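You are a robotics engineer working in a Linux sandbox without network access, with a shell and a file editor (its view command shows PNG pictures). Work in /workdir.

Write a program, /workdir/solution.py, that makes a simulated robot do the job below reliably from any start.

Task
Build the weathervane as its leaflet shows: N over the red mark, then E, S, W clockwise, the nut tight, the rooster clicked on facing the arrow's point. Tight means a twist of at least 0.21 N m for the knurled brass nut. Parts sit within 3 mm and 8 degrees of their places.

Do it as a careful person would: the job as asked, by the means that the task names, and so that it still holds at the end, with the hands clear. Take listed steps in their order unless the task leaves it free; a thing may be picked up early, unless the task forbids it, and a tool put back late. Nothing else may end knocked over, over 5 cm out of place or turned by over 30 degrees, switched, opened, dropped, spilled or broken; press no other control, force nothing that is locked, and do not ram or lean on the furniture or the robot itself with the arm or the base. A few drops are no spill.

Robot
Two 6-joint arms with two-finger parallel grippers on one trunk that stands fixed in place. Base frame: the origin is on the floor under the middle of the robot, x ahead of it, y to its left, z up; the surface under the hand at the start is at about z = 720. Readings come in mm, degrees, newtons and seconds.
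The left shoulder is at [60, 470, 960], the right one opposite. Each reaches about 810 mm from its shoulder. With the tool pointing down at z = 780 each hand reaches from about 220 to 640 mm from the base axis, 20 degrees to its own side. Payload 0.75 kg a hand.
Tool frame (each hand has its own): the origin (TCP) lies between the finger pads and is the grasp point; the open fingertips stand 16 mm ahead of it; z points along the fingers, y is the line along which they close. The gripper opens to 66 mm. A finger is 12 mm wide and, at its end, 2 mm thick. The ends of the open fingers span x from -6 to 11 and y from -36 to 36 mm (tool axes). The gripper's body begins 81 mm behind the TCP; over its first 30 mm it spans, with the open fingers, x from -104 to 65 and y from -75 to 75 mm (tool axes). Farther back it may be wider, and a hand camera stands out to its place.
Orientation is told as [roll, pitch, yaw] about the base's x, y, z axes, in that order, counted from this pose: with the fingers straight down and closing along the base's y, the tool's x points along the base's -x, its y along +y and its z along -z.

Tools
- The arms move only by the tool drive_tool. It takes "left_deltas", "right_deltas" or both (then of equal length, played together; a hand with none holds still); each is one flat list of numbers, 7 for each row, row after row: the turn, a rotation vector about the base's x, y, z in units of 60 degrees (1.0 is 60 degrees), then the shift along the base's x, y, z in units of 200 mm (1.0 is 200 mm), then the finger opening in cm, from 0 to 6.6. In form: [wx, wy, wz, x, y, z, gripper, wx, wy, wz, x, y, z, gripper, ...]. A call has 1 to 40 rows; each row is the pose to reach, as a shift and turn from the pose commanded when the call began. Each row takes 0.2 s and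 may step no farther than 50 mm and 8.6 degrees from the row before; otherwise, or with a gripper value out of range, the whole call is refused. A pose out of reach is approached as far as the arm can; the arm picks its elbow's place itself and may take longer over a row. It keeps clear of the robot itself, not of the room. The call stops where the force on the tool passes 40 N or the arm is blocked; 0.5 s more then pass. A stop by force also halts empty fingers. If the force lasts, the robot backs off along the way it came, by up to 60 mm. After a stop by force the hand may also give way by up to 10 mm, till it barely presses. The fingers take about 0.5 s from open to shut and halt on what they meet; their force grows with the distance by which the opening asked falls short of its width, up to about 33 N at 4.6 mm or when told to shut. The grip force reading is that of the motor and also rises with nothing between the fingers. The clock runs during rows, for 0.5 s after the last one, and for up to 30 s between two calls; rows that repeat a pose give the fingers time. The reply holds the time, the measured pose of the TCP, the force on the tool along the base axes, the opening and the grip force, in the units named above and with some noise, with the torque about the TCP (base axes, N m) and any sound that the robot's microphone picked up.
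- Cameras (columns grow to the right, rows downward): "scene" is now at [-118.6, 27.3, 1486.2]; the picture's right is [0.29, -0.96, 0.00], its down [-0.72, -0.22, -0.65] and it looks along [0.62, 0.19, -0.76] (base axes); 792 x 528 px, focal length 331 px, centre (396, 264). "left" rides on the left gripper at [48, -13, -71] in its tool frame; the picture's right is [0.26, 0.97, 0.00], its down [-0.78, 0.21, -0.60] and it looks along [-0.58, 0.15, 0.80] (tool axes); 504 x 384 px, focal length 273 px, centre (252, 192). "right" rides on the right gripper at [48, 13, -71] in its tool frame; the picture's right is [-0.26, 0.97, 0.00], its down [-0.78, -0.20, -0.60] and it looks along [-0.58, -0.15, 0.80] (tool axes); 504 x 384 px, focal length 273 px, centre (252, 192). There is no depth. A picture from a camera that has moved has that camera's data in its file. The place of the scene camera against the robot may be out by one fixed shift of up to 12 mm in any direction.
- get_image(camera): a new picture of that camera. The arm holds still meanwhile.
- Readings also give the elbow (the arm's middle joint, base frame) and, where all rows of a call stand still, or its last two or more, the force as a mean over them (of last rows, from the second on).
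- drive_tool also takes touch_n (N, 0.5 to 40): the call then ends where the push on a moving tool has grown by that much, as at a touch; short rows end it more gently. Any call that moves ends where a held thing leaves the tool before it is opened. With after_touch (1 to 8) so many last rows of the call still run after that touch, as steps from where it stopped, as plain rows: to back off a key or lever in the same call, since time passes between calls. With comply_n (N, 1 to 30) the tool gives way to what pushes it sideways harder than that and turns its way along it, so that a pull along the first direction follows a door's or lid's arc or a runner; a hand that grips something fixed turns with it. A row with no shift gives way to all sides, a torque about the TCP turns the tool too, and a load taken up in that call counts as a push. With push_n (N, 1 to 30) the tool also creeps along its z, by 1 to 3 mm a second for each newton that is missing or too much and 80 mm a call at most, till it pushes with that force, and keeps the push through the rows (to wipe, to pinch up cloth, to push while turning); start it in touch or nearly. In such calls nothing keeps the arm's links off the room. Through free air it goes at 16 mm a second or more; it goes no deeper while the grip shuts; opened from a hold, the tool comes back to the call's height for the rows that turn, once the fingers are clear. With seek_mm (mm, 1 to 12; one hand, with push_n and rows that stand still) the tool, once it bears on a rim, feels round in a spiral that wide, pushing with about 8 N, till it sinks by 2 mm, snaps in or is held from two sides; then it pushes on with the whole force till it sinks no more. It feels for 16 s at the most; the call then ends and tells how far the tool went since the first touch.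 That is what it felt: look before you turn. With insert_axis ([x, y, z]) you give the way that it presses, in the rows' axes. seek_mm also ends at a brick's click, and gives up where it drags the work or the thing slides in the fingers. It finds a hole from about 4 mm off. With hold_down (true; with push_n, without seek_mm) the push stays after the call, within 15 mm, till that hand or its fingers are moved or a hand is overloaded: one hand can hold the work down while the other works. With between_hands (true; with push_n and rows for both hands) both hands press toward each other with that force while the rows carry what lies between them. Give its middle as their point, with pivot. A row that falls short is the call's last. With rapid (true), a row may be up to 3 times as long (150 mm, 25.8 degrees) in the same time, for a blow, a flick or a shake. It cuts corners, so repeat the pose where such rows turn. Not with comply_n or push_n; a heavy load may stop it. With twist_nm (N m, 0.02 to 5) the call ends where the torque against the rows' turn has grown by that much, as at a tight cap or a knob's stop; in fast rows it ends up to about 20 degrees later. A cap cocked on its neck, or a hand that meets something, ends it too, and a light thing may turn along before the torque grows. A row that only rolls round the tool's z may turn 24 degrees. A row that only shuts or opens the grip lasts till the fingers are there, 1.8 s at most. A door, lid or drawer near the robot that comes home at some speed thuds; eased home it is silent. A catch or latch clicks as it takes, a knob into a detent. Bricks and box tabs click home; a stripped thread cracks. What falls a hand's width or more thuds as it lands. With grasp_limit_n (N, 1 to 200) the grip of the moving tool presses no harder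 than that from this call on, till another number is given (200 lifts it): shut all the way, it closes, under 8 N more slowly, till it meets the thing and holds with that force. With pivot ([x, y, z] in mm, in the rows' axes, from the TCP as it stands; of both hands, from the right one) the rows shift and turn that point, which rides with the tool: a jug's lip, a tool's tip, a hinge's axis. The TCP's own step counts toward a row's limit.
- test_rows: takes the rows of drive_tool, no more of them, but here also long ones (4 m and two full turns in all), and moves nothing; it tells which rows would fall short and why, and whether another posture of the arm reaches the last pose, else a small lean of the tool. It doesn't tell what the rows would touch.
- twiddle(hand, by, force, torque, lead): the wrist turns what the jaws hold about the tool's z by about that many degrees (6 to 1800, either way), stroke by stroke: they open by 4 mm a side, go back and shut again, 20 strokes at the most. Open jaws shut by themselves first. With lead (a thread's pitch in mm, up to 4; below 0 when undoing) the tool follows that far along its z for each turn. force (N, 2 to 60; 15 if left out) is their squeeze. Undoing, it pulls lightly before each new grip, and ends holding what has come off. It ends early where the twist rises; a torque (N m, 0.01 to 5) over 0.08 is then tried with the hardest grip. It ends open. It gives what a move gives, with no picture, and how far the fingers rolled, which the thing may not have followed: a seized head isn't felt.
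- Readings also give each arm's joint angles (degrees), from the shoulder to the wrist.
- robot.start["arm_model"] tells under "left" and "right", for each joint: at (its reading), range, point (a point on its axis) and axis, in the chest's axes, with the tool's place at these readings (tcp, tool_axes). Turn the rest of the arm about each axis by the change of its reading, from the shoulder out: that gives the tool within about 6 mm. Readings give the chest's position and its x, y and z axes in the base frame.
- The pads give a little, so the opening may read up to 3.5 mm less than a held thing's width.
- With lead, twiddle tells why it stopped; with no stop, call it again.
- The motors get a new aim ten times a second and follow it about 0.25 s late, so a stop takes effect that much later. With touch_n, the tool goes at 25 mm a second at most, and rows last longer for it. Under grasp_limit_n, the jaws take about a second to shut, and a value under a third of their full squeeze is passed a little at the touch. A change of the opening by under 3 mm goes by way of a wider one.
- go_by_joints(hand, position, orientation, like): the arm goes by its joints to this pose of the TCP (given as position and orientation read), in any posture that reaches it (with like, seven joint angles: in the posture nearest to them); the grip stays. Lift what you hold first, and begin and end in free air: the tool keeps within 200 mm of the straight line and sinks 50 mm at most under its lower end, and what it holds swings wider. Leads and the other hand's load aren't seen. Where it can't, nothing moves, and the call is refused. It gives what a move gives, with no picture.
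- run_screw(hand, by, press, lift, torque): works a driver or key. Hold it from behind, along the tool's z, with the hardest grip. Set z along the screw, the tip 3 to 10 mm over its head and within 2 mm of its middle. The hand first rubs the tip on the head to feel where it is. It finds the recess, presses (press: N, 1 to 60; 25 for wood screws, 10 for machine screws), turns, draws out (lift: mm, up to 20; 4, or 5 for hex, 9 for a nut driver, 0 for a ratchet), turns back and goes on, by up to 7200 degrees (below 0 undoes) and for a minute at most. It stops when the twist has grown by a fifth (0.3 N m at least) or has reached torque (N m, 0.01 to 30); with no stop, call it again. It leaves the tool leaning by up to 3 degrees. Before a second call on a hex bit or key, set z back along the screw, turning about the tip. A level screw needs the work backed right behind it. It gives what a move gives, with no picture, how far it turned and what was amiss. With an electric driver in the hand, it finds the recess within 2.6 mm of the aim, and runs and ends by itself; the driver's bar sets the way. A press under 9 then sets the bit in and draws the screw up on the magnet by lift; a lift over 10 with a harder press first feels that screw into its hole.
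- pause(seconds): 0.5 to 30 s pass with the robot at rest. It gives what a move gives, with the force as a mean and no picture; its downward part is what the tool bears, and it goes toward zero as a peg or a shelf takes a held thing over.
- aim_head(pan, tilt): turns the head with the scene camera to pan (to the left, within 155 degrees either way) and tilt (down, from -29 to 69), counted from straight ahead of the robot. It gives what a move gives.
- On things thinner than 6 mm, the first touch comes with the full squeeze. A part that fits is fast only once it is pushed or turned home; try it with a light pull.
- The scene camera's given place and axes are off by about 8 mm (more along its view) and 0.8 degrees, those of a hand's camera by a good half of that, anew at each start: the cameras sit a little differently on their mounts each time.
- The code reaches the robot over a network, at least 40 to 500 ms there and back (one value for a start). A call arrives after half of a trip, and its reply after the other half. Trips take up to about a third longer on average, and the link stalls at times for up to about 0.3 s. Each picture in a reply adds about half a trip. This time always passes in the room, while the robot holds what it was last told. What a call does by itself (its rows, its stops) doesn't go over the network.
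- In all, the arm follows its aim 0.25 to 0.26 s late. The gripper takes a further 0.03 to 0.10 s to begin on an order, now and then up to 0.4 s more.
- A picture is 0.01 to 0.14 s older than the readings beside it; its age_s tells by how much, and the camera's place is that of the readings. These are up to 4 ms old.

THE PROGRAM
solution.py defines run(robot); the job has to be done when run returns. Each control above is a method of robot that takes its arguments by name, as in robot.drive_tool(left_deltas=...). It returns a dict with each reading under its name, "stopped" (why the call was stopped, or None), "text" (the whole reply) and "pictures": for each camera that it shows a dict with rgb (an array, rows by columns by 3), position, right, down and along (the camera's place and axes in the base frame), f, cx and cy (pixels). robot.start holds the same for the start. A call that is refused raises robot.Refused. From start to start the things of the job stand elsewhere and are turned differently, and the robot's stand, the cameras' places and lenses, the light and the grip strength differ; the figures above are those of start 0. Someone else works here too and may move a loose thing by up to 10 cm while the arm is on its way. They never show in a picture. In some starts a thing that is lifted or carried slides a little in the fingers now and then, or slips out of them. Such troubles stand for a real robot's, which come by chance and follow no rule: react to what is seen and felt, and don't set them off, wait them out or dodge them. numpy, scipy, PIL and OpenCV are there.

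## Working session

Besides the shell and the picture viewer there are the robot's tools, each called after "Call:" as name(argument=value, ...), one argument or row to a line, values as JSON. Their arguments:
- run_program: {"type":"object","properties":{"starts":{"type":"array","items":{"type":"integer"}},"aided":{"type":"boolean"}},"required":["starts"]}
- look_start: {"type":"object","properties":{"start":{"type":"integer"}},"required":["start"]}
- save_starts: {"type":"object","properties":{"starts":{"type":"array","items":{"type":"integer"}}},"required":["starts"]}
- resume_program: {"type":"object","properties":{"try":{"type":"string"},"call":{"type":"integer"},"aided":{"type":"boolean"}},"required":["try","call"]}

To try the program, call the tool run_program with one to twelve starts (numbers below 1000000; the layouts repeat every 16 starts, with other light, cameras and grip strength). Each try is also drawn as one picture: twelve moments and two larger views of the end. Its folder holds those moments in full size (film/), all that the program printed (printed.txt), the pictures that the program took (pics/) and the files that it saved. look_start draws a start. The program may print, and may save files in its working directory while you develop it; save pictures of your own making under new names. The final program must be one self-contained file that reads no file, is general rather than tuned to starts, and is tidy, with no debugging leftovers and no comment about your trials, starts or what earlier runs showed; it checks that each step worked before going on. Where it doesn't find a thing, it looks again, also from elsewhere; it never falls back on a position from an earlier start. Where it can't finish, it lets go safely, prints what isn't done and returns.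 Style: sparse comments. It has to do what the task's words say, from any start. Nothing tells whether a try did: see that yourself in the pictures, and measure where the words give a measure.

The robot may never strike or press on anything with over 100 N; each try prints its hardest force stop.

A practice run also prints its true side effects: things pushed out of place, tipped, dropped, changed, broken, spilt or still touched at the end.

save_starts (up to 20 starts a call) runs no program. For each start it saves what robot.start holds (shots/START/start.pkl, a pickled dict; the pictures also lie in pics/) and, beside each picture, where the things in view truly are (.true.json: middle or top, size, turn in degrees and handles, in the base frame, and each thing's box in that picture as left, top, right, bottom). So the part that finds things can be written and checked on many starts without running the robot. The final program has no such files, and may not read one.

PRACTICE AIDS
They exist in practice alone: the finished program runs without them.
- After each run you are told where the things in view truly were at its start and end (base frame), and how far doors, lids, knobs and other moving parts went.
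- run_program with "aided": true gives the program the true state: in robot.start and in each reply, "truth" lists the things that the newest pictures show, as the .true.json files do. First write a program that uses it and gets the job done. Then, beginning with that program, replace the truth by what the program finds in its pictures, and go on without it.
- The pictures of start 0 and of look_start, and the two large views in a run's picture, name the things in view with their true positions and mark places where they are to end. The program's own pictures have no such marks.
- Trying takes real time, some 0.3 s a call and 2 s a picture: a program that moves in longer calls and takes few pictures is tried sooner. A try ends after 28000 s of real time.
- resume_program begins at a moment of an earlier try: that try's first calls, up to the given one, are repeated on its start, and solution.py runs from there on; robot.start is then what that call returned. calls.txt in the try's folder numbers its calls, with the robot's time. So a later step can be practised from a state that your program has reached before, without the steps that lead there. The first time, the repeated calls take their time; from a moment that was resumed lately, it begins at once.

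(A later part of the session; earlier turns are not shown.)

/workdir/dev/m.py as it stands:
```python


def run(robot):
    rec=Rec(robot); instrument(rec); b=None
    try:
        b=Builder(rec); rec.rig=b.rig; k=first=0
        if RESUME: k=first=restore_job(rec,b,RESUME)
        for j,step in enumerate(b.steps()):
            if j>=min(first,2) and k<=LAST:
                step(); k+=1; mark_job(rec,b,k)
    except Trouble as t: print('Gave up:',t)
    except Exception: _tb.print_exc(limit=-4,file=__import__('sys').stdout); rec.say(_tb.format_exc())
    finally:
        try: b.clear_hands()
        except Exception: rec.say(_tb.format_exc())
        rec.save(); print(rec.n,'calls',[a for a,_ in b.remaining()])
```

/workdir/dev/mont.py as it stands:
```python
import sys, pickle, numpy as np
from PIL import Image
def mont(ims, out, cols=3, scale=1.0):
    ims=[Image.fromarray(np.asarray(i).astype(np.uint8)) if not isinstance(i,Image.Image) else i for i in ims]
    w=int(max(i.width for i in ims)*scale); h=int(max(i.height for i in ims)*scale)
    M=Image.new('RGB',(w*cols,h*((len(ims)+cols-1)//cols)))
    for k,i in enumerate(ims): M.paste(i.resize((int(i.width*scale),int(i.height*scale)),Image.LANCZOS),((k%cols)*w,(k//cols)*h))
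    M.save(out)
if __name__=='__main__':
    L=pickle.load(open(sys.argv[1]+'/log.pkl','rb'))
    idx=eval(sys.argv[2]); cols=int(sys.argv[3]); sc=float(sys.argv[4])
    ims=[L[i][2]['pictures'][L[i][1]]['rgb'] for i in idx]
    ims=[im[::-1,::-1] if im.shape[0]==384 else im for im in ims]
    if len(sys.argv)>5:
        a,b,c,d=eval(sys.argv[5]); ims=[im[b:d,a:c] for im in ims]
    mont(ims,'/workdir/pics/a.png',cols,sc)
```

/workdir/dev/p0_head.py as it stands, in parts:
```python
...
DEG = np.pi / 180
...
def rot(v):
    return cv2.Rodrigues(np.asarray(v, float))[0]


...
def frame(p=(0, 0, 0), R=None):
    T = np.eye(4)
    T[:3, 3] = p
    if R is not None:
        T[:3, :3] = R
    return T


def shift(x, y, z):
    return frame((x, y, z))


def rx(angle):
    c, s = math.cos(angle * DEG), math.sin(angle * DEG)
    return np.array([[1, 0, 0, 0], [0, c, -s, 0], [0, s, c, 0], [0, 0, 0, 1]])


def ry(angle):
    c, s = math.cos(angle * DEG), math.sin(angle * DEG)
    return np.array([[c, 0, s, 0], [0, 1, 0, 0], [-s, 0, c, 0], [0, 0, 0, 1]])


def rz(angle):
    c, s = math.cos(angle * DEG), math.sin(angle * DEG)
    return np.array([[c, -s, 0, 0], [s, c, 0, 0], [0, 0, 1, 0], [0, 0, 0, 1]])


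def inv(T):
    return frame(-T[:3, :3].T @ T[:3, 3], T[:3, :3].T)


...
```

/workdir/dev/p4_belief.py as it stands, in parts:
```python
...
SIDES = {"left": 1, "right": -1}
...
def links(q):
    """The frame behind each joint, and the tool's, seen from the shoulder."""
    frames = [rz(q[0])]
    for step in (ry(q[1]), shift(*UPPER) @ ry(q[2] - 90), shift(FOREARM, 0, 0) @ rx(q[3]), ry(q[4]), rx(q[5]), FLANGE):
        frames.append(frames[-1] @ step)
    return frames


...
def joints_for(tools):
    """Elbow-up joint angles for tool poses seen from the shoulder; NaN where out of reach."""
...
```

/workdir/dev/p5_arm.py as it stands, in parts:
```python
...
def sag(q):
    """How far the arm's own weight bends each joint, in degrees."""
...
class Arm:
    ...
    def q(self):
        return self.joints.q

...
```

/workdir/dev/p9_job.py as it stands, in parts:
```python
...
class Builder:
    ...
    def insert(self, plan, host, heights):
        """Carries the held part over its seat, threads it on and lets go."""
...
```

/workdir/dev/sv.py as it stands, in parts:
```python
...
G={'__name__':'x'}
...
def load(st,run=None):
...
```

```bash
cd /workdir; cut -c1-230 runs/019_start1/trace.txt | sed -n '30,58p;145,200p'
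```

```text
[72 312s 1107r] == step 1 cpu 253
[83 363s 1298r] RAISE the fingers didn't get the cross L.cro:72 L.roo:-
[83 363s 1298r] TROUBLE None L.cro:72 L.roo:- [None, None]
[85 367s 1309r]  base (487.7 15.3 729.3 y-89.4 l0.1) (487.7 15.3 729.3 y-89.4 l0.1) base true [488.0, 11.0, 831.0] yaw -90.0 tilt 0 z [729.0, 934.0]
[114 432s 1412r]  stock R.bas:79 R.bas:- L.bas:- L.bas:- L.bas:- R.bas:- R.bas:- R.bas:- L.bas:- L.bas:- L.bas:72 R.bas:- R.bas:- R.bas:- cup:86/1992 roo:79/1929 lar:77/1001 cro:71/5816 sma:75/779 nut:65/432 N:65/1112 E:57/725 S:5
[123 482s 1566r] took cross L0 w24 x0(-0.4) open 23.2 L.cro:71 L.roo:- err [0.  0.4 0.1]
[125 484s 1573r]  lifted L.cro:65 in hand [ 0.4  0.3  0.3 -0.5  0.   0.3] 23.2
[127 488s 1582r]   see (-226.8 -50.5 38.5 y134.3 l0.4) L.boa:90 L.cro:69 (-225.8 -51.0 38.7 y134.0 l0.9) T(-225 -52 38 y-46 l1)
[133 496s 1602r]  set down L.cro:75 L.roo:- (365.0 239.3 729.0 y45.2 l0.3) cross true [367.0, 235.0, 737.0] yaw -135.0 tilt 0 z [729.0, 745.0]
[146 526s 1647r] took arrow R5 w5 x-25(2.9) open 4.2 R.arr:71 R.E:- R.W:- R.roo:- err [-0.1  0.1 -1. ]
[148 528s 1654r]  lifted R.arr:73 in hand [-0.2  0.1  0.3  1.  -0.4  0.3] 4.1
[149 531s 1660r] !! drive_tool ['stopped in row 8 (right hand): the held thing left the tool; the commanded pose is now the measured one']
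[150 532s 1661r] RAISE the arrow slipped out of the right hand 
[150 532s 1661r] TROUBLE None  [None, None]
[152 536s 1671r]  base (487.7 15.2 729.2 y-89.4 l0.1) (487.7 15.2 729.2 y-89.4 l0.1) base true [488.0, 11.0, 831.0] yaw -90.0 tilt 0 z [729.0, 934.0]
[187 615s 1793r]  stock R.bas:77 R.bas:- L.bas:- L.bas:- L.bas:- R.bas:- R.bas:- R.bas:- L.bas:- L.bas:- L.bas:71 R.bas:- R.bas:- R.bas:- cup:85/1925 roo:79/2576 lar:78/1208 cro:70/4902 sma:75/758 nut:60/344 N:66/1392 E:60/975 S:6
[187 615s 1832r]   cands arrow  15 [(72, 128, 118, 11, 6), (57, 129, 120, 12, 7), (57, 272, -7, 6, 5)]
[191 644s 1922r]   cands arrow  17 [(68, 129, 120, 10, 6), (62, 130, 118, 11, 4), (57, 272, -7, 6, 5)]
[191 644s 1924r]  found arrow L.arr:68 L.arr:69 R.arr:77 R.arr:75 R.arr:82 R.arr:73 R.arr:- L.arr:- R.arr:- L.arr:- R.arr:- R.arr:85 R.arr:77 R.arr:77 err [-0. -1.  1.] yaw -0 lean 9/8
[204 700s 2032r] took cupola L5 w56 x-12(-0.5) open 55.2 L.cup:95 L.roo:- err [-1.6 -0.6 -1.8]
[206 702s 2036r]  lifted L.cup:83 in hand [-0.4 -0.  -1.4 -0.1 -0.   0.1] 55.2
[208 705s 2041r]   see (-125.2 99.2 33.4 y149.3 l0.8) L.boa:63 L.cup:84 (-124.6 99.0 34.0 y149.2 l0.5) T(-125 98 33 y150 l1)
[216 717s 2057r]  set down L.cup:93 L.roo:- (517.1 139.8 730.0 y60.1 l0.1) cupola true [517.0, 135.0, 755.0] yaw 60.0 tilt 0 z [729.0, 781.0]
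[222 734s 2075r] took base R50 w8 x0(1.8) open 7.8 R.bas:73 R.cup:- R.sma:- R.arr:76 err [-0.7  0.2 -0.1]
[223 737s 2084r] MOVED arrow true [492.0, -88.0, 749.0] yaw -59.0 tilt 8 z [719.0, 779.0] from [536.0, -119.0, 749.0]
[224 739s 2089r] MOVED arrow true [486.0, -79.0, 749.0] yaw -59.0 tilt 8 z [719.0, 779.0] from [492.0, -88.0, 749.0]
[225 741s 2095r] MOVED arrow true [483.0, -72.0, 749.0] yaw -59.0 tilt 8 z [719.0, 779.0] from [486.0, -79.0, 749.0]
[229 746s 2105r] shoved R.bas:72 R.cup:- R.lar:- R.sma:- (401.5 54.8 729.0 y-88.8 l0.2) goal (397.8 54.4 729.1 y-89.4 l0.1) base true [400.0, 51.0, 831.0] yaw -90.0 tilt 0 z [729.0, 934.0]
[229 746s 2105r] == step 2 cpu 470
[593 1523s 3250r] took S L40 w5 x0(1.8) open 4.0 L.S:69 L.N:76 L.E:84 L.roo:- err [-0.2 -1.1  0.5]
[595 1525s 3257r]  lifted L.S:77 in hand [-0.1 -0.1  1.   0.  -0.6 -0.9] 4.0
[598 1539s 3281r]   see (1.9 -66.0 37.1 y-89.9 l0.1) L.cro:- L.S:85 (1.7 -66.2 36.7 y-89.4 l1.0) T(-3 65 38 y91 l2)
[601 1546s 3294r]   see (3.0 -66.0 34.1 y-89.3 l1.1) R.cro:54 R.S:54 L.cro:- L.S:84 (3.3 -65.3 34.2 y-89.4 l1.7) T(-3 65 35 y91 l2)
[607 1553s 3304r]   see (-0.5 -66.5 22.9 y-89.9 l0.2) R.cro:54 R.S:57 L.cro:- L.S:86 (-1.2 -66.2 22.4 y-89.9 l0.5) T(1 66 23 y90 l0)
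[613 1569s 3325r] !! drive_tool ['the left tool went since the first touch: [-3.2, 3.6, -12.2]', 'stopped in row 2 (left hand): it sank and bears again, or is held from two sides; the commanded pose is now th']
[614 1570s 3326r]   pressed (4,) {'seek_mm': 3} moved [ -3.1   3.7 -11.8]
[615 1572s 3329r]  thread True [-0.2  0.7 -1.  -0.2 -0.4 -0. ] [-11.0, 16.6, 0.9] T(-1 65 4 y91 l2)
[620 1575s 3339r]   see (0.8 -66.0 3.2 y-90.0 l0.4) R.cro:59 R.S:59 L.cro:73 L.S:68 (-0.8 -66.4 2.2 y-89.6 l0.6) T(-0 66 4 y91 l0)
[620 1575s 3339r] mounted S [ 0.9 -1.8  0.7] T(1 66 138 y91 l0)
[620 1575s 3339r] == step 11 cpu 532
[628 1598s 3358r] took N L15 w5 x0(2.2) open 3.9 L.N:75 L.E:- L.roo:- err [ 0.4 -0.4  0.1]
[630 1600s 3363r]  lifted L.N:80 in hand [ 0.3  0.4  0.2  0.5 -0.1 -0.3] 3.9
[632 1606s 3371r]   see (-1.1 67.0 35.9 y-90.1 l0.3) L.cro:64 L.N:72 (-1.0 67.0 35.4 y-90.0 l0.7) T(0 -68 36 y89 l1)
[635 1611s 3380r]   see (-0.4 66.8 35.8 y-90.0 l0.8) R.cro:57 R.N:78 L.cro:64 L.N:70 (-0.4 66.9 36.8 y-89.4 l0.7) T(0 -68 37 y90 l1)
[641 1619s 3390r]   see (-0.8 64.9 19.9 y-90.1 l0.1) R.cro:57 R.N:80 L.cro:70 L.N:72 (-0.9 65.0 20.6 y-89.8 l0.3) T(0 -65 20 y89 l0)
[647 1632s 3405r] !! drive_tool ['the left tool went since the first touch: [-0.4, 0.4, -11.1]', 'stopped in row 2 (left hand): it sank and bears again, or is held from two sides; the commanded pose is now th']
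[648 1632s 3407r]   pressed (4,) {'seek_mm': 3} moved [ -0.7   0.5 -10.9]
[649 1634s 3408r]  thread True [ 0.7 -0.6 -0.1 -0.2 -0.3 -0. ] [0.7, -4.0, 10.5] T(0 -66 4 y89 l0)
[654 1637s 3417r]   see (-0.6 65.3 4.1 y-90.0 l0.4) R.cro:63 R.N:77 L.cro:64 L.N:71 (-0.1 66.0 4.8 y-90.9 l0.5) T(0 -66 4 y89 l0)
[654 1637s 3417r] mounted N [0.1 0.8 1.1] T(1 -66 138 y89 l0)
[654 1637s 3417r] == step 12 cpu 537
[664 1661s 3439r] took E R35 w5 x0(2.3) open 4.2 R.E:66 R.roo:- err [ 0.5 -0.1 -0.1]
[666 1663s 3444r]  lifted R.E:87 in hand [ 0.5 -0.5 -0.5 -0.5  1.7 -0.7] 3.7
[668 1668s 3453r]   see (49.9 1.8 240.9 y-179.4 l16.6) R.cro:72 R.E:86 (50.3 2.9 240.8 y-179.7 l16.1) T(-49 -8 240 y2 l17)
[671 1677s 3465r]   see (51.3 2.0 235.0 y-179.6 l15.7) L.cro:52 L.E:- R.cro:73 R.E:87 (51.3 2.9 234.9 y-179.6 l15.5) T(-50 -7 234 y2 l16)
[676 1682s 3472r]   see (53.4 4.6 193.2 y-179.8 l12.7) L.cro:55 L.E:- R.cro:73 R.E:87 (54.3 5.3 194.1 y-179.7 l12.2) T(-52 -9 192 y1 l13)
[683 1715s 3500r]   pressed (4,) {'seek_mm': 3} moved [  0.1  -1.9 -77.9]
[683 1715s 3500r]  thread False [13.  -1.1 18.7  3.3  9.1  1.5] [-4.1, -5.1, -4.1] T(-51 -2 22 y2 l10)
[686 1716s 3504r]   see (52.4 1.9 30.6 y-178.3 l9.7) L.cro:54 L.E:73 R.cro:70 R.E:87 (53.4 0.2 29.9 y-178.7 l9.3) T(-51 -3 30 y2 l10)
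[692 1724s 3514r]   see (65.7 0.5 15.9 y179.9 l0.6) L.cro:55 L.E:75 R.cro:78 R.E:89 (67.0 -0.3 16.1 y179.9 l0.4) T(-68 -0 16 y0 l1)
[698 1746s 3541r] !! drive_tool ['the right tool went since the first touch: [0.2, 4.4, -5.7]', 'stopped in row 2 (right hand): it sank and bears again, or is held from two sides; the commanded pose is now t']
[699 1747s 3543r]   pressed (4,) {'seek_mm': 3} moved [ 0.2  4.7 -5. ]
[701 1750s 3547r]  thread False [-1.6  0.7  4.8  0.7  0.9  0.2] [14.3, 17.9, 4.8] T(-66 -0 16 y-1 l26)
[704 1752s 3552r]   see (66.2 -0.1 22.4 y-180.0 l0.8) L.cro:56 L.E:73 R.cro:71 R.E:78 (52.7 -1.2 30.8 y179.6 l26.5) T(-65 -0 29 y-1 l27)
[710 1760s 3569r]   see (64.0 -2.7 58.4 y177.3 l3.7) L.cro:57 L.E:82 R.cro:76 R.E:79 (64.9 -2.3 59.2 y177.8 l3.7) T(-66 -0 60 y-2 l4)
[710 1760s 3569r] RAISE the E has shifted too far in the fingers 
[710 1760s 3569r] TROUBLE None  [None, 'E']
[712 1771s 3593r] RAISE the right arm has no clear way 
[714 1775s 3600r] MOVED E true [426.0, 137.0, 731.0] yaw 16.0 tilt 90 z [729.0, 734.0] from [399.0, 116.0, 948.0]
[714 1775s 3600r] !! drive_tool ['heard: thud']
[717 1781s 3613r]  base (400.5 54.6 729.2 y-89.6 l0.1) (400.5 54.6 729.2 y-89.6 l0.1) base true [401.0, 50.0, 831.0] yaw -91.0 tilt 0 z [729.0, 934.0]
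[741 1856s 3702r]  stock R.bas:74 R.bas:- R.bas:- R.bas:- R.bas:- L.bas:- L.bas:- L.bas:- L.bas:72 L.bas:- R.bas:- R.bas:- R.bas:- R.bas:- N:75/1279 E:1/211 S:71/1300 W:71/1415 arr:19/2468 roo:64/1621 ['E', 'arrow']
[741 1856s 3703r]   read E:18 E:20 E:21 E:20 E:16 E:16 E:17 E:18
[741 1856s 3726r]   cands arrow  11 [(69, 83, 66, 13, 8), (59, 84, 63, 13, 9), (57, -89, -179, -5, 3)]
[745 1892s 3801r]   cands arrow  13 [(71, 83, 66, 13, 8), (61, 83, 65, 13, 8), (55, -89, -179, -5, 3)]
[745 1892s 3803r]  found arrow L.arr:69 L.arr:- L.arr:- L.arr:79 L.arr:74 R.arr:72 R.arr:77 R.arr:- R.arr:69 R.arr:- R.arr:- R.arr:75 R.arr:74 err [-0. -0.  0.] yaw 0 lean 8/8
[751 1926s 3835r]   read E:17 E:17 E:18 E:19 E:13 E:12 E:14 E:15
[751 1926s 3835r]  letters [('E', False)]
[751 1926s 3847r]   cands E  16 [(54, -23, -181, 0, 0), (46, -57, -180, 0, 2), (44, -53, -180, 0, 1)]
[751 1926s 3901r]   cands E tumbled 16 [(56, -7, -181, 18, 103), (56, -61, -180, 12, 87), (54, -37, -181, 9, 83)]
[756 1968s 3953r]   cands E  18 [(52, 272, -92, 11, 6), (48, 27, 145, 10, 16), (47, 61, 146, 3, 31)]
[756 1968s 4012r]   cands E tumbled 18 [(69, -102, 16, 12, 89), (47, -61, -180, 5, 83), (46, 38, 139, 52, 171)]
[760 2006s 4055r]   cands E  20 [(52, 272, -92, 11, 6), (48, 27, 145, 10, 16), (47, 61, 146, 3, 31)]
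[760 2006s 4109r]   cands E tumbled 20 [(70, -101, 16, 13, 91), (50, -204, 278, 12, 90), (47, -61, -180, 5, 83)]
[760 2006s 4110r]  found E R.E:- R.E:- R.E:- R.E:71 R.E:- R.E:82 R.E:- R.E:- R.E:- R.E:- L.E:- L.E:80 L.E:74 L.E:73 err [-0. -0.  1.] yaw -0 lean 90/90
```

```bash
cd /workdir; cat > dev/calls.py <<'EOF'
import pickle,sys,glob,numpy as np
d=glob.glob('/workdir/runs/'+sys.argv[1])[0]; L=pickle.load(open(d+'/log.pkl','rb'))
for i in range(int(sys.argv[2]),int(sys.argv[3])+1):
    n,kw,r=L[i]
    if n=='get_image': print(i,'img',kw['camera']); continue
    side=kw.get('hand') or ('left' if 'left_deltas' in kw else 'right'); rows=np.reshape(kw.get(side+'_deltas',np.zeros(7)),(-1,7))
    ex={k:v for k,v in kw.items() if not k.endswith('deltas') and k not in('like','hand','insert_axis')}
    print(i,n[:5],side[0],len(rows),'d',(rows[-1,3:6]*200).round(1),(rows[-1,:3]*60).round(1),'g',rows[-1,6].round(1),'t',r['t'],r[side+'_position'],r[side+'_orientation'],'q',np.delete(r[side+'_joint angles'],2).tolist(),'F',r[side+'_force'],r[side+'_opening'],ex or '',[l[:200] for l in r['text'].split('\n') if not l.startswith(('left','right','chest','head ','t:'))] or '')
EOF
python3 dev/calls.py 019_start1 663 686
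```

```text
663 drive r 5 d [ 2.5 -1.5  0.2] [-0.  -0.3 -0.3] g 1.8 t 1659.6 [385.9, -194.3, 775.4] [-1.3, 33.9, -90.1] q [26.4, 30.0, 116.2, 61.9, 35.3, 63.5] F [-11.0, -2.7, 3.8] 17.7  
664 drive r 2 d [0. 0. 0.] [0. 0. 0.] g 0.0 t 1660.8 [386.2, -194.2, 775.5] [-1.3, 34.0, -90.1] q [26.4, 30.0, 116.1, 62.0, 35.3, 63.5] F [-7.0, -3.0, 4.6] 4.2  
665 drive r 7 d [ 1.6  1.6 46.9] [ 0.7 -1.1  0. ] g 0.0 t 1662.8 [385.1, -195.1, 809.5] [-1.7, 34.0, -90.6] q [26.3, 24.6, 116.3, 56.0, 38.2, 71.2] F [1.8, 2.7, -9.1] 3.7  
666 img right
667 drive r 28 d [ 10.1 306.  135.7] [-1.7 -0.2  0.5] g 0.0 t 1668.0 [392.2, 85.0, 1146.3] [15.2, 45.1, -79.0] q [53.2, 45.3, 13.9, 19.7, 77.7, 142.0] F [-5.1, -6.8, -3.0] 3.7  
668 img right
669 drive l 37 d [ 124.9 -176.6 -281.3] [  44.3  -72.5 -116.5] g 6.6 t 1676.8 [448.6, 197.6, 873.0] [59.1, 0.2, -149.0] q [22.8, 19.4, 126.3, 119.3, 35.4, 124.7] F [2.9, 0.5, 5.1] 65.6  
670 img left
671 img right
672 drive r 7 d [-13.2 -10.5 113.3] [ 3.5 -7.4 -1.3] g 0.0 t 1678.5 [390.5, 83.5, 1154.5] [16.2, 45.5, -78.6] q [53.4, 45.1, 12.7, 19.3, 78.1, 142.4] F [-2.4, -3.4, -1.4] 3.7  
673 drive r 5 d [ -2.8  -0.5 -19.9] [-2.2  1.5  0.3] g 0.0 t 1680.1 [391.0, 87.3, 1116.4] [12.1, 42.4, -81.6] q [53.7, 42.9, 23.3, 19.1, 74.2, 141.4] F [18.3, 22.2, 9.8] 3.7  
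674 drive r 5 d [  0.9   3.9 -17.2] [ 0.6  0.1 -0.3] g 0.0 t 1681.7 [392.3, 90.2, 1099.5] [11.9, 42.7, -81.9] q [53.7, 40.3, 31.7, 19.9, 68.5, 139.6] F [19.8, 26.3, 10.9] 3.7  
675 img left
676 img right
677 drive r 29 d [  12.8    9.3 -104.5] [-2.8  4.6  1.1] g 0.0 t 1689.0 [399.7, 95.0, 1022.3] [7.8, 42.4, -83.3] q [52.6, 40.8, 45.4, 25.6, 58.4, 132.3] F [3.0, 3.8, 6.5] 3.7  
678 drive r 6 d [-8.4 -5.5 48.6] [ 5.5 -4.  -0.2] g 0.0 t 1690.8 [395.5, 90.9, 1044.2] [11.8, 45.8, -80.7] q [52.6, 35.8, 52.0, 27.7, 52.9, 129.3] F [18.1, 22.6, 6.0] 3.7  
679 drive r 5 d [-4.8 -3.3 -2.2] [ 2.9 -2.  -0.7] g 0.0 t 1692.5 [390.1, 87.8, 1042.4] [15.7, 48.0, -78.5] q [53.1, 31.9, 60.4, 30.1, 45.3, 125.4] F [16.7, 20.6, 4.2] 3.7  
680 drive r 5 d [-3.3 -1.7 -0.3] [ 3.6 -2.3 -1.1] g 0.0 t 1694.1 [386.7, 86.3, 1042.6] [20.3, 51.2, -75.8] q [53.4, 29.0, 67.5, 34.6, 37.6, 120.1] F [14.3, 17.7, 2.8] 3.7  
681 drive r 35 d [ 18.7   8.6 -54.4] [-12.1   8.5   1.4] g 0.0 t 1701.8 [400.2, 91.9, 1007.8] [7.3, 42.1, -84.0] q [52.4, 40.1, 49.1, 26.3, 55.9, 131.2] F [-14.8, -17.7, -4.4] 3.7  
682 drive r 2 d [0. 0. 0.] [0. 0. 0.] g 0.0 t 1714.4 [400.7, 90.9, 930.5] [7.4, 42.2, -84.0] q [52.3, 42.1, 60.5, 31.9, 44.1, 122.5] F [-0.5, -0.1, 2.7] 3.7 {'push_n': 4, 'seek_mm': 3} 
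683 go_by r 1 d [0. 0. 0.] [0. 0. 0.] g 0.0 t 1715.2 [400.5, 90.5, 930.0] [7.3, 42.0, -84.1] q [52.3, 42.1, 60.5, 31.7, 44.3, 122.7] F [-4.1, -5.1, -4.1] 3.7 {'position': [401.77443985543397, 92.4057306739519, 952.1530162064942], 'orientation': [9.290734364441418, 43.722696179449926, -82.75410221221692]} 
684 drive r 3 d [ 0.1 -0.6 25.3] [ 1.1 -0.9 -0.1] g 0.0 t 1716.5 [399.8, 89.9, 937.9] [7.2, 42.0, -83.9] q [52.3, 41.6, 59.8, 31.3, 45.5, 123.3] F [-1.6, -1.6, -8.0] 3.7  
685 img left
686 img right
```

```bash
cd /workdir/dev; cat > /tmp/rows.py <<'EOF'
import sys,pickle; sys.path.insert(0,'/workdir/dev')
from sv import *
globals().update({k:v for k,v in G.items() if not k.startswith('__') and k!='load'})
def told(r,side):
    roll,pitch,yaw=r[side+'_orientation']; return shift(*r[side+'_position'])@rz(yaw)@ry(pitch)@rx(roll)@ry(180)
L=pickle.load(open('/workdir/runs/%s/log.pkl'%sys.argv[1],'rb')); i=int(sys.argv[2]); n,kw,r=L[i]; side='left' if 'left_deltas' in kw else 'right'
j=i-1
while L[j][0]=='get_image': j-=1
O=shift(60,470*SIDES[side],960); q=joints_for(inv(O)@told(L[j][2],side)); q[1]-=1.1; A=O@links(q-sag(q))[-1]
for row in np.reshape(kw[side+'_deltas'],(-1,7)):
    T=frame(A[:3,3]+row[3:6]*200,rot(row[:3]*60*DEG)@A[:3,:3]); print(T[:3,3],joints_for(inv(O)@T))
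print(r['text'])
EOF
python3 /tmp/rows.py 019_start1 667
```

```text
[ 393.4 -188.2  857.5] [ 26.6  18.5 114.7  51.6  41.   77.8]
[ 391.5 -189.3  882.6] [ 26.6  15.  113.9  47.7  43.8  82.8]
[ 391.5 -189.3  882.6] [ 26.6  15.  113.9  47.7  43.8  82.8]
[ 401.4 -167.   881.3] [ 28.6  18.8 108.1  45.9  45.7  86.6]
[ 413.7 -144.3  898.3] [ 30.3  20.2 102.2  44.1  47.6  90.4]
[ 423.7 -121.9  916. ] [32.  21.7 96.3 42.2 49.5 94.1]
[431.5 -99.9 934.3] [33.8 23.1 90.4 40.4 51.4 97.9]
[437.3 -78.4 953. ] [ 35.5  24.6  84.5  38.6  53.3 101.7]
[440.9 -57.5 972.2] [ 37.2  26.   78.5  36.8  55.2 105.4]
[442.6 -37.4 991.7] [ 38.9  27.5  72.6  35.   57.1 109.2]
[ 442.4  -18.2 1011.4] [ 40.6  29.   66.5  33.2  59.1 112.9]
[ 440.3    0.  1031.3] [ 42.4  30.6  60.5  31.4  61.1 116.7]
[ 436.5   17.  1051.2] [ 44.1  32.2  54.4  29.6  63.1 120.5]
[ 431.1   32.8 1071.1] [ 45.8  33.8  48.1  27.8  65.1 124.3]
[ 424.2   47.1 1091. ] [ 47.5  35.6  41.7  26.   67.3 128.1]
[ 415.9   60.1 1110.6] [ 49.2  37.5  35.   24.2  69.6 132. ]
[ 406.2   71.4 1129.9] [ 50.9  39.8  27.5  22.4  72.2 135.9]
[ 395.3   81.2 1149. ] [ 52.6  43.6  16.8  20.5  76.4 140.4]
[ 383.4   89.2 1167.5] [54.4  nan  nan  nan  nan  nan]
[ 383.4   89.2 1167.5] [54.4  nan  nan  nan  nan  nan]
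[ 388.3   95.9 1139.1] [54.4  nan  nan  nan  nan  nan]
[ 392.4  101.6 1110.3] [54.3  nan  nan  nan  nan  nan]
[ 395.7  106.2 1081.1] [54.3  nan  nan  nan  nan  nan]
[ 398.3  109.8 1051.7] [54.3  nan  nan  nan  nan  nan]
[ 400.1  112.3 1022.1] [54.3  nan  nan  nan  nan  nan]
[401.2 113.7 992.3] [54.3  nan  nan  nan  nan  nan]
[401.4 114.1 962.4] [54.3  nan  nan  nan  nan  nan]
[401.4 114.1 962.4] [54.3  nan  nan  nan  nan  nan]
t: 1668.0
left_position: [324.2, 372.2, 1148.6]
left_orientation: [-7.0, -18.9, 1.0]
left_force: [5.0, -1.8, 1.2]
left_moment: [-0.04, -0.12, 0.06]
left_opening: 18.8
left_grip_force: 0.2
left_joint angles: [20.4, -25.6, 0.0, 100.2, -0.2, 85.3, 20.2]
left_elbow: [-9.5, 497.7, 1256.3]
right_position: [392.2, 85.0, 1146.3]
right_orientation: [15.2, 45.1, -79.0]
right_force: [-5.1, -6.8, -3.0]
right_moment: [0.3, -0.1, -0.02]
right_opening: 3.7
right_grip_force: 26.5
right_joint angles: [53.2, 45.3, 0.0, 13.9, 19.7, 77.7, 142.0]
right_elbow: [212.4, -266.7, 1128.2]
right hand out of reach, approached as far as the arm can: row 19 (row 19: the arm is stretched; short by 12.0 mm and 1.0 degrees)
right joints allow a turn about the tool's z of: [30.0, -310.0]
chest position: [0.1, -0.0, 960.1]
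chest axes: [[1.0, 0.0, 0.0], [0.0, 1.0, 0.0], [0.0, 0.0, 1.0]]
head pan, tilt: [-1.0, 47.6]
```

```bash
cd /workdir; python3 - <<'EOF'
import pickle,re,collections
for st in range(8):
    L=pickle.load(open('runs/019_start%d/log.pkl'%st,'rb')); kinds=collections.Counter()
    for i,(n,kw,r) in enumerate(L):
        for l in r['text'].split('\n'):
            if re.match(r'(left|right)_|chest|head pan|t:',l): continue
            kinds[re.sub(r'[-\d.]+','#',l)[:90]]+=1
            if 'out of reach' in l: print(st,i,l[:150],r[l.split()[0]+'_joint angles'])
    if st in(1,2): print(kinds)
EOF
```

```text
1 667 right hand out of reach, approached as far as the arm can: row 19 (row 19: the arm is stretched; short by 12.0 mm and 1.0 degrees) [53.2, 45.3, 0.0, 13.9, 19.7, 77.7, 142.0]
1 672 right hand out of reach, approached as far as the arm can: row 1 (row 1: the arm is stretched; short by 26.0 mm and 2.0 degrees) [53.4, 45.1, 0.0, 12.7, 19.3, 78.1, 142.4]
Counter({"left joints allow a turn about the tool's z of: [#, #]": 382, 'taken': 238, "right joints allow a turn about the tool's z of: [#, #]": 219, 'the left tool went since the first touch: [#, #, #]': 3, 'stopped in row # (left hand): it sank and bears again, or is held from two sides; the comm': 3, 'the right tool went since the first touch: [#, #, #]': 2, 'stopped in row # (right hand): it sank and bears again, or is held from two sides; the com': 2, 'right hand out of reach, approached as far as the arm can: row # (row #: the arm is stretc': 2, 'stopped in row # (right hand): the held thing left the tool; the commanded pose is now the': 1, 'stopped in row # (left hand): the torque grew by the amount asked; the commanded pose is n': 1, 'heard: thud': 1})
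2 585 right hand out of reach, approached as far as the arm can: row 17 (row 17: the arm is stretched; short by 31.0 mm and 2.0 degrees) [69.2, 45.0, 0.0, 13.5, -11.9, 73.0, 19.8]
2 590 right hand out of reach, approached as far as the arm can: row 1 (row 1: the arm is stretched; short by 32.0 mm and 2.0 degrees) [69.3, 44.8, 0.0, 13.8, -12.0, 73.0, 20.2]
Counter({"left joints allow a turn about the tool's z of: [#, #]": 511, 'taken': 310, "right joints allow a turn about the tool's z of: [#, #]": 208, 'stops so far: #, the hardest at # N': 30, 'the left tool went since the first touch: [#, #, #]': 4, 'stopped in row # (left hand): it sank and bears again, or is held from two sides; the comm': 3, 'right hand out of reach, approached as far as the arm can: row # (row #: the arm is stretc': 2, 'the right tool went since the first touch: [#, #, #]': 1, 'stopped in row # (right hand): it sank and bears again, or is held from two sides; the com': 1, 'stopped in row # (left hand): the torque grew by the amount asked; the commanded pose is n': 1, 'heard: snap': 1, 'heard: thud': 1, 'stopped in row # (left hand): the force on the tool passed its limit at # N (the readings ': 1, 'heard: pop, thud': 1})
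3 141 left hand out of reach, approached as far as the arm can: row 13 (row 13: the arm would meet the robot's body; short by 14.0 mm and 4.0 degrees) [44.5, -21.7, 0.0, 147.2, -8.7, 68.1, -23.9]
3 192 left hand out of reach, approached as far as the arm can: row 1 (row 1: the arm is stretched; short by 12.0 mm and 1.0 degrees) [50.1, 65.8, 0.0, 14.3, 9.2, 108.4, 55.8]
3 194 left hand out of reach, approached as far as the arm can: row 1 (row 1: the arm is stretched; short by 44.0 mm and 3.0 degrees) [50.1, 65.9, 0.0, 13.3, 9.1, 109.0, 55.9]
3 196 left hand out of reach, approached as far as the arm can: row 1 (row 1: the arm is stretched; short by 45.0 mm and 3.0 degrees) [50.1, 66.2, 0.0, 12.5, 9.1, 109.3, 56.0]
3 198 left hand out of reach, approached as far as the arm can: row 1 (row 1: the arm is stretched; short by 46.0 mm and 3.0 degrees) [50.1, 66.3, 0.0, 12.5, 9.1, 109.3, 56.0]
3 200 left hand out of reach, approached as far as the arm can: row 1 (row 1: the arm is stretched; short by 45.0 mm and 3.0 degrees) [50.1, 67.3, 0.0, 12.7, 9.2, 109.2, 56.2]
3 203 left hand out of reach, approached as far as the arm can: row 1 (row 1: the arm is stretched; short by 46.0 mm and 3.0 degrees) [50.1, 66.6, 0.0, 16.7, 9.1, 107.1, 56.1]
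3 206 left hand out of reach, approached as far as the arm can: row 1 (row 1: the arm is stretched; short by 47.0 mm and 3.0 degrees) [50.1, 66.2, 0.0, 17.5, 9.1, 106.5, 56.0]
3 209 left hand out of reach, approached as far as the arm can: row 1 (row 1: the arm is stretched; short by 48.0 mm and 3.0 degrees) [50.2, 65.9, 0.0, 14.6, 9.3, 108.1, 56.2]
3 210 left hand out of reach, approached as far as the arm can: row 1 (row 1: the arm is stretched; short by 46.0 mm and 3.0 degrees) [50.2, 66.3, 0.0, 13.7, 9.4, 108.5, 56.3]
3 214 left hand out of reach, approached as far as the arm can: row 1 (row 1: the arm is stretched; short by 48.0 mm and 3.0 degrees) [50.2, 67.5, 0.0, 13.9, 9.4, 108.4, 56.5]
3 216 left hand out of reach, approached as far as the arm can: row 1 (row 1: the arm is stretched; short by 46.0 mm and 3.0 degrees) [50.2, 67.7, 0.0, 14.3, 9.4, 108.1, 56.6]
3 218 left hand out of reach, approached as far as the arm can: row 1 (row 1: the arm is stretched; short by 49.0 mm and 3.0 degrees) [50.2, 67.7, 0.0, 14.3, 9.4, 108.0, 56.6]
3 220 left hand out of reach, approached as far as the arm can: row 1 (row 1: the arm is stretched; short by 46.0 mm and 3.0 degrees) [50.3, 67.8, 0.0, 14.8, 9.4, 107.6, 56.6]
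3 222 left hand out of reach, approached as far as the arm can: row 1 (row 1: the arm is stretched; short by 46.0 mm and 3.0 degrees) [50.3, 67.8, 0.0, 16.0, 9.5, 107.0, 56.5]
3 226 left hand out of reach, approached as far as the arm can: row 1 (row 1: the arm is stretched; short by 47.0 mm and 3.0 degrees) [50.3, 67.4, 0.0, 14.6, 9.6, 107.8, 56.4]
3 229 left hand out of reach, approached as far as the arm can: row 1 (row 1: the arm is stretched; short by 45.0 mm and 3.0 degrees) [50.3, 66.7, 0.0, 15.0, 9.6, 107.3, 56.5]
3 230 left hand out of reach, approached as far as the arm can: row 1 (row 1: the arm is stretched; short by 46.0 mm and 3.0 degrees) [50.4, 67.2, 0.0, 13.9, 9.6, 108.1, 56.6]
3 232 left hand out of reach, approached as far as the arm can: row 1 (row 1: the arm is stretched; short by 45.0 mm and 3.0 degrees) [50.4, 67.8, 0.0, 15.8, 9.6, 107.0, 56.7]
3 234 left hand out of reach, approached as far as the arm can: row 1 (row 1: the arm is stretched; short by 48.0 mm and 3.0 degrees) [50.5, 67.7, 0.0, 15.7, 9.6, 106.9, 56.7]
3 236 left hand out of reach, approached as far as the arm can: row 1 (row 1: the arm is stretched; short by 47.0 mm and 3.0 degrees) [50.5, 67.8, 0.0, 15.8, 9.6, 106.8, 56.7]
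3 238 left hand out of reach, approached as far as the arm can: row 1 (row 1: the arm is stretched; short by 48.0 mm and 3.0 degrees) [50.5, 68.2, 0.0, 14.3, 10.0, 107.8, 56.9]
3 240 left hand out of reach, approached as far as the arm can: row 1 (row 1: the arm is stretched; short by 47.0 mm and 3.0 degrees) [50.6, 67.8, 0.0, 18.0, 9.9, 105.6, 56.7]
3 242 left hand out of reach, approached as far as the arm can: row 1 (row 1: joint 2 at its end (1 is at the shoulder); short by 43.0 mm and 3.0 degrees) [50.6, 68.0, 0.0, 17.1, 9.9, 105.9, 56.7]
3 245 left hand out of reach, approached as far as the arm can: row 1 (row 1: joint 2 at its end (1 is at the shoulder); short by 44.0 mm and 3.0 degrees) [50.6, 67.9, 0.0, 16.3, 10.2, 106.4, 56.8]
3 248 left hand out of reach, approached as far as the arm can: row 1 (row 1: joint 2 at its end (1 is at the shoulder); short by 43.0 mm and 3.0 degrees) [50.6, 67.8, 0.0, 16.3, 10.2, 106.2, 56.8]
3 251 left hand out of reach, approached as far as the arm can: row 1 (row 1: joint 2 at its end (1 is at the shoulder); short by 42.0 mm and 3.0 degrees) [50.6, 67.7, 0.0, 16.8, 10.2, 105.9, 56.8]
3 252 left hand out of reach, approached as far as the arm can: row 1 (row 1: the arm is stretched; short by 43.0 mm and 3.0 degrees) [50.6, 67.4, 0.0, 18.7, 10.2, 104.9, 56.7]
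3 256 left hand out of reach, approached as far as the arm can: row 1 (row 1: joint 2 at its end (1 is at the shoulder); short by 43.0 mm and 3.0 degrees) [50.7, 67.4, 0.0, 17.9, 10.2, 105.1, 56.7]
3 258 left hand out of reach, approached as far as the arm can: row 1 (row 1: the arm is stretched; short by 44.0 mm and 3.0 degrees) [50.7, 67.0, 0.0, 19.1, 10.2, 104.5, 56.7]
3 260 left hand out of reach, approached as far as the arm can: row 1 (row 1: joint 2 at its end (1 is at the shoulder); short by 42.0 mm and 3.0 degrees) [50.7, 67.5, 0.0, 16.8, 10.3, 105.6, 56.8]
3 262 left hand out of reach, approached as far as the arm can: row 1 (row 1: joint 2 at its end (1 is at the shoulder); short by 40.0 mm and 3.0 degrees) [50.7, 67.5, 0.0, 16.4, 10.4, 105.9, 56.9]
3 264 left hand out of reach, approached as far as the arm can: row 1 (row 1: joint 2 at its end (1 is at the shoulder); short by 42.0 mm and 3.0 degrees) [50.7, 67.5, 0.0, 16.4, 10.4, 105.9, 56.9]
3 266 left hand out of reach, approached as far as the arm can: row 1 (row 1: joint 2 at its end (1 is at the shoulder); short by 42.0 mm and 3.0 degrees) [50.8, 67.8, 0.0, 15.8, 10.4, 106.0, 57.0]
3 269 left hand out of reach, approached as far as the arm can: row 1 (row 1: joint 2 at its end (1 is at the shoulder); short by 43.0 mm and 3.0 degrees) [50.8, 67.8, 0.0, 16.9, 10.4, 105.4, 57.0]
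3 270 left hand out of reach, approached as far as the arm can: row 1 (row 1: joint 2 at its end (1 is at the shoulder); short by 44.0 mm and 3.0 degrees) [50.8, 67.8, 0.0, 17.0, 10.4, 105.3, 57.0]
3 272 left hand out of reach, approached as far as the arm can: row 1 (row 1: joint 2 at its end (1 is at the shoulder); short by 42.0 mm and 3.0 degrees) [50.9, 67.8, 0.0, 17.0, 10.4, 105.3, 57.0]
3 274 left hand out of reach, approached as far as the arm can: row 1 (row 1: joint 2 at its end (1 is at the shoulder); short by 44.0 mm and 3.0 degrees) [50.9, 67.9, 0.0, 16.2, 11.0, 105.6, 57.1]
3 276 left hand out of reach, approached as far as the arm can: row 1 (row 1: joint 2 at its end (1 is at the shoulder); short by 44.0 mm and 3.0 degrees) [50.9, 68.7, 0.0, 14.5, 11.0, 106.2, 57.1]
3 278 left hand out of reach, approached as far as the arm can: row 1 (row 1: joint 2 at its end (1 is at the shoulder); short by 43.0 mm and 3.0 degrees) [50.9, 69.7, 0.0, 13.0, 11.1, 107.0, 57.4]
3 280 left hand out of reach, approached as far as the arm can: row 1 (row 1: joint 2 at its end (1 is at the shoulder); short by 43.0 mm and 3.0 degrees) [50.9, 70.0, 0.0, 12.6, 11.1, 107.1, 57.4]
3 282 left hand out of reach, approached as far as the arm can: row 1 (row 1: joint 2 at its end (1 is at the shoulder); short by 43.0 mm and 3.0 degrees) [50.9, 70.1, 0.0, 12.6, 11.1, 107.1, 57.5]
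3 285 left hand out of reach, approached as far as the arm can: row 1 (row 1: joint 2 at its end (1 is at the shoulder); short by 43.0 mm and 3.0 degrees) [51.0, 70.1, 0.0, 12.5, 11.1, 106.9, 57.5]
3 288 left hand out of reach, approached as far as the arm can: row 1 (row 1: joint 2 at its end (1 is at the shoulder); short by 44.0 mm and 3.0 degrees) [51.0, 70.5, 0.0, 12.1, 11.4, 106.9, 57.5]
3 291 left hand out of reach, approached as far as the arm can: row 1 (row 1: joint 2 at its end (1 is at the shoulder); short by 42.0 mm and 3.0 degrees) [51.0, 70.6, 0.0, 12.0, 11.4, 106.9, 57.5]
3 292 left hand out of reach, approached as far as the arm can: row 1 (row 1: joint 2 at its end (1 is at the shoulder); short by 43.0 mm and 3.0 degrees) [51.1, 70.6, 0.0, 11.9, 11.4, 106.9, 57.6]
3 296 left hand out of reach, approached as far as the arm can: row 1 (row 1: joint 2 at its end (1 is at the shoulder); short by 45.0 mm and 3.0 degrees) [51.1, 70.9, 0.0, 11.6, 11.4, 106.9, 57.6]
3 298 left hand out of reach, approached as far as the arm can: row 1 (row 1: joint 2 at its end (1 is at the shoulder); short by 44.0 mm and 3.0 degrees) [51.1, 71.0, 0.0, 11.5, 11.4, 107.0, 57.6]
3 300 left hand out of reach, approached as far as the arm can: row 1 (row 1: joint 2 at its end (1 is at the shoulder); short by 44.0 mm and 3.0 degrees) [51.1, 71.1, 0.0, 11.4, 11.8, 106.8, 58.0]
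3 302 left hand out of reach, approached as far as the arm can: row 1 (row 1: joint 2 at its end (1 is at the shoulder); short by 44.0 mm and 3.0 degrees) [51.1, 71.0, 0.0, 11.6, 11.8, 106.7, 58.0]
3 304 left hand out of reach, approached as far as the arm can: row 1 (row 1: joint 2 at its end (1 is at the shoulder); short by 44.0 mm and 3.0 degrees) [51.1, 71.1, 0.0, 11.6, 11.8, 106.6, 58.0]
3 306 left hand out of reach, approached as far as the arm can: row 1 (row 1: joint 2 at its end (1 is at the shoulder); short by 44.0 mm and 3.0 degrees) [51.2, 71.2, 0.0, 11.7, 11.8, 106.4, 58.0]
3 309 left hand out of reach, approached as far as the arm can: row 1 (row 1: joint 2 at its end (1 is at the shoulder); short by 45.0 mm and 3.0 degrees) [51.2, 71.3, 0.0, 11.6, 12.1, 106.3, 58.1]
4 452 left hand out of reach, approached as far as the arm can: row 10 (row 10: the arm would meet the robot's body; short by 5.0 mm and 1.0 degrees) [26.1, -13.9, 0.0, 141.4, 6.1, 82.0, 11.3]
```

```bash
cd /workdir; grep -n "== step\|RAISE\|MOVED\|!!" runs/019_start2/trace.txt | cut -c1-210 | head -70
```

```text
33:[71 384s 1226r] == step 1 cpu 275
40:[105 485s 1427r] == step 2 cpu 331
53:[160 612s 1680r] == step 3 cpu 350
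63:[199 709s 1860r] == step 4 cpu 361
69:[226 773s 1946r] !! drive_tool ['the right tool went since the first touch: [-0.9, -1.3, -16.8]', 'stopped in row 2 (right hand): it sank and bears again, or is held from two sides; the commanded pose is now
74:[234 782s 1965r] == step 5 cpu 368
83:[268 857s 2071r] == step 6 cpu 377
92:[308 935s 2179r] == step 7 cpu 384
102:[348 1005s 2282r] == step 8 cpu 390
113:[445 1301s 2676r] !! drive_tool ['stopped in row 8 (left hand): the torque grew by the amount asked; the commanded pose is now the measured one']
126:[461 1322s 2721r] == step 9 cpu 396
133:[487 1386s 2843r] !! drive_tool ['the left tool went since the first touch: [-3.8, 3.1, -12.3]', 'stopped in row 2 (left hand): it sank and bears again, or is held from two sides; the commanded pose is now 
138:[494 1393s 2862r] == step 10 cpu 404
144:[524 1457s 2955r] !! drive_tool ['the left tool went since the first touch: [-0.1, 0.0, -5.9]', 'stopped in row 2 (left hand): it sank and bears again, or is held from two sides; the commanded pose is now t
149:[532 1465s 2975r] == step 11 cpu 410
155:[561 1542s 3096r] !! drive_tool ['the left tool went since the first touch: [-2.1, -2.5, -10.8]', 'stopped in row 2 (left hand): it sank and bears again, or is held from two sides; the commanded pose is now
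160:[568 1549s 3117r] == step 12 cpu 416
173:[621 1666s 3278r] == step 13 cpu 423
184:[659 1740s 3372r] == step 14 cpu 432
190:[680 1788s 3436r] !! drive_tool ['heard: snap']
194:[685 1792s 3444r] == step 15 cpu 438
196:[695 1823s 3475r] == step 16 cpu 447
227:[775 2176s 4269r] RAISE the S doesn't sit right 
237:[811 2281s 4420r] == step 17 cpu 921
238:[811 2281s 4423r] RAISE no way to bring the N within reach 
256:[877 2635s 5144r] RAISE the fingers didn't get the N R.N:65
260:[920 2755s 5284r] RAISE the fingers didn't get the N R.N:65
271:[962 2979s 5792r] MOVED base true [406.0, 115.0, 831.0] yaw -64.0 tilt 0 z [729.0, 934.0] from [373.0, 119.0, 831.0]
272:[962 2979s 5792r] MOVED cupola true [405.0, 114.0, 775.0] yaw -64.0 tilt 0 z [749.0, 801.0] from [373.0, 118.0, 775.0]
273:[962 2979s 5792r] MOVED roof true [406.0, 114.0, 818.0] yaw -64.0 tilt 0 z [801.0, 835.0] from [373.0, 119.0, 818.0]
274:[962 2979s 5792r] MOVED large ball true [406.0, 114.0, 849.0] yaw -90.0 tilt 0 z [835.0, 863.0] from [373.0, 119.0, 849.0]
275:[962 2979s 5792r] MOVED cross true [406.0, 115.0, 871.0] yaw 107.0 tilt 0 z [863.0, 879.0] from [373.0, 119.0, 871.0]
276:[962 2979s 5792r] MOVED small ball true [406.0, 114.0, 889.0] yaw 12.0 tilt 0 z [879.0, 899.0] from [373.0, 119.0, 889.0]
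277:[962 2979s 5792r] MOVED E true [386.0, 177.0, 892.0] yaw -73.0 tilt 0 z [867.0, 917.0] from [322.0, 161.0, 892.0]
278:[962 2979s 5792r] MOVED W true [425.0, 52.0, 892.0] yaw -73.0 tilt 0 z [867.0, 917.0] from [423.0, 76.0, 892.0]
279:[962 2979s 5792r] MOVED nut true [406.0, 115.0, 906.0] yaw -20.0 tilt 0 z [899.0, 913.0] from [373.0, 119.0, 906.0]
284:[970 3051s 6103r] MOVED base true [411.0, 111.0, 832.0] yaw -69.0 tilt 0 z [729.0, 935.0] from [406.0, 115.0, 831.0]
285:[970 3051s 6103r] MOVED cupola true [411.0, 111.0, 775.0] yaw -69.0 tilt 0 z [749.0, 801.0] from [405.0, 114.0, 775.0]
286:[970 3051s 6103r] MOVED cross true [411.0, 111.0, 871.0] yaw 102.0 tilt 0 z [863.0, 880.0] from [406.0, 115.0, 871.0]
287:[970 3051s 6103r] MOVED small ball true [412.0, 111.0, 889.0] yaw 8.0 tilt 0 z [879.0, 899.0] from [406.0, 114.0, 889.0]
288:[970 3051s 6103r] MOVED E true [397.0, 175.0, 892.0] yaw -78.0 tilt 0 z [867.0, 918.0] from [386.0, 177.0, 892.0]
289:[970 3051s 6103r] MOVED nut true [411.0, 111.0, 906.0] yaw -25.0 tilt 0 z [899.0, 913.0] from [406.0, 115.0, 906.0]
292:[972 3085s 6261r] !! drive_tool ['heard: thud']
295:[979 3126s 6463r] RAISE the rooster is nowhere to be seen 
298:[988 3154s 6499r] MOVED base true [427.0, 117.0, 839.0] yaw -71.0 tilt 9 z [729.0, 949.0] from [411.0, 110.0, 831.0]
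299:[988 3154s 6499r] MOVED cupola true [419.0, 114.0, 783.0] yaw -71.0 tilt 9 z [753.0, 813.0] from [411.0, 109.0, 775.0]
300:[988 3154s 6499r] MOVED roof true [425.0, 116.0, 826.0] yaw -72.0 tilt 9 z [803.0, 848.0] from [411.0, 110.0, 818.0]
301:[988 3154s 6499r] MOVED large ball true [430.0, 118.0, 856.0] yaw -97.0 tilt 9 z [839.0, 874.0] from [411.0, 109.0, 849.0]
302:[988 3154s 6499r] MOVED cross true [433.0, 119.0, 878.0] yaw 100.0 tilt 9 z [857.0, 899.0] from [411.0, 110.0, 871.0]
303:[988 3154s 6499r] MOVED small ball true [436.0, 120.0, 896.0] yaw 5.0 tilt 9 z [883.0, 908.0] from [411.0, 110.0, 889.0]
304:[988 3154s 6499r] MOVED E true [427.0, 185.0, 897.0] yaw -80.0 tilt 13 z [872.0, 923.0] from [398.0, 174.0, 892.0]
305:[988 3154s 6499r] MOVED W true [448.0, 56.0, 900.0] yaw -80.0 tilt 10 z [875.0, 926.0] from [424.0, 45.0, 892.0]
306:[988 3154s 6499r] MOVED nut true [438.0, 121.0, 912.0] yaw -27.0 tilt 9 z [902.0, 922.0] from [411.0, 110.0, 906.0]
307:[988 3154s 6499r] !! drive_tool ['stops so far: 1, the hardest at 40 N', 'stopped in row 18 (left hand): the force on the tool passed its limit at 40 N (the readings are from after the']
308:[990 3160s 6513r] MOVED base true [424.0, 88.0, 843.0] yaw -43.0 tilt 13 z [729.0, 957.0] from [426.0, 117.0, 838.0]
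309:[990 3160s 6513r] MOVED cupola true [415.0, 79.0, 788.0] yaw -44.0 tilt 13 z [756.0, 820.0] from [418.0, 114.0, 783.0]
310:[990 3160s 6513r] MOVED roof true [422.0, 85.0, 830.0] yaw -44.0 tilt 13 z [804.0, 855.0] from [424.0, 116.0, 825.0]
311:[990 3160s 6513r] MOVED large ball true [428.0, 90.0, 860.0] yaw -69.0 tilt 13 z [841.0, 879.0] from [429.0, 117.0, 856.0]
312:[990 3160s 6513r] MOVED cross true [431.0, 93.0, 881.0] yaw 128.0 tilt 13 z [856.0, 907.0] from [431.0, 119.0, 877.0]
313:[990 3160s 6513r] MOVED small ball true [435.0, 96.0, 899.0] yaw 33.0 tilt 13 z [886.0, 912.0] from [434.0, 119.0, 895.0]
314:[990 3160s 6513r] MOVED E true [395.0, 150.0, 901.0] yaw -52.0 tilt 18 z [876.0, 927.0] from [425.0, 185.0, 897.0]
315:[990 3160s 6513r] MOVED W true [476.0, 45.0, 902.0] yaw -52.0 tilt 17 z [878.0, 927.0] from [446.0, 55.0, 900.0]
316:[990 3160s 6513r] MOVED nut true [437.0, 98.0, 915.0] yaw 0.0 tilt 13 z [904.0, 927.0] from [436.0, 120.0, 912.0]
317:[992 3164s 6523r] MOVED E true [390.0, 161.0, 892.0] yaw -71.0 tilt 4 z [867.0, 917.0] from [398.0, 155.0, 901.0]
318:[992 3164s 6523r] MOVED W true [432.0, 36.0, 892.0] yaw -71.0 tilt 4 z [867.0, 917.0] from [473.0, 45.0, 902.0]
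319:[999 3184s 6551r] MOVED base true [396.0, 123.0, 842.0] yaw -64.0 tilt 14 z [729.0, 955.0] from [410.0, 98.0, 831.0]
320:[999 3184s 6551r] MOVED roof true [397.0, 119.0, 829.0] yaw -65.0 tilt 14 z [804.0, 854.0] from [410.0, 98.0, 818.0]
321:[999 3184s 6551r] MOVED large ball true [394.0, 126.0, 859.0] yaw -91.0 tilt 14 z [840.0, 878.0] from [410.0, 98.0, 849.0]
322:[999 3184s 6551r] MOVED cross true [392.0, 131.0, 880.0] yaw 106.0 tilt 14 z [852.0, 909.0] from [410.0, 98.0, 871.0]
323:[999 3184s 6551r] MOVED small ball true [391.0, 134.0, 898.0] yaw 12.0 tilt 14 z [884.0, 911.0] from [411.0, 98.0, 889.0]
```

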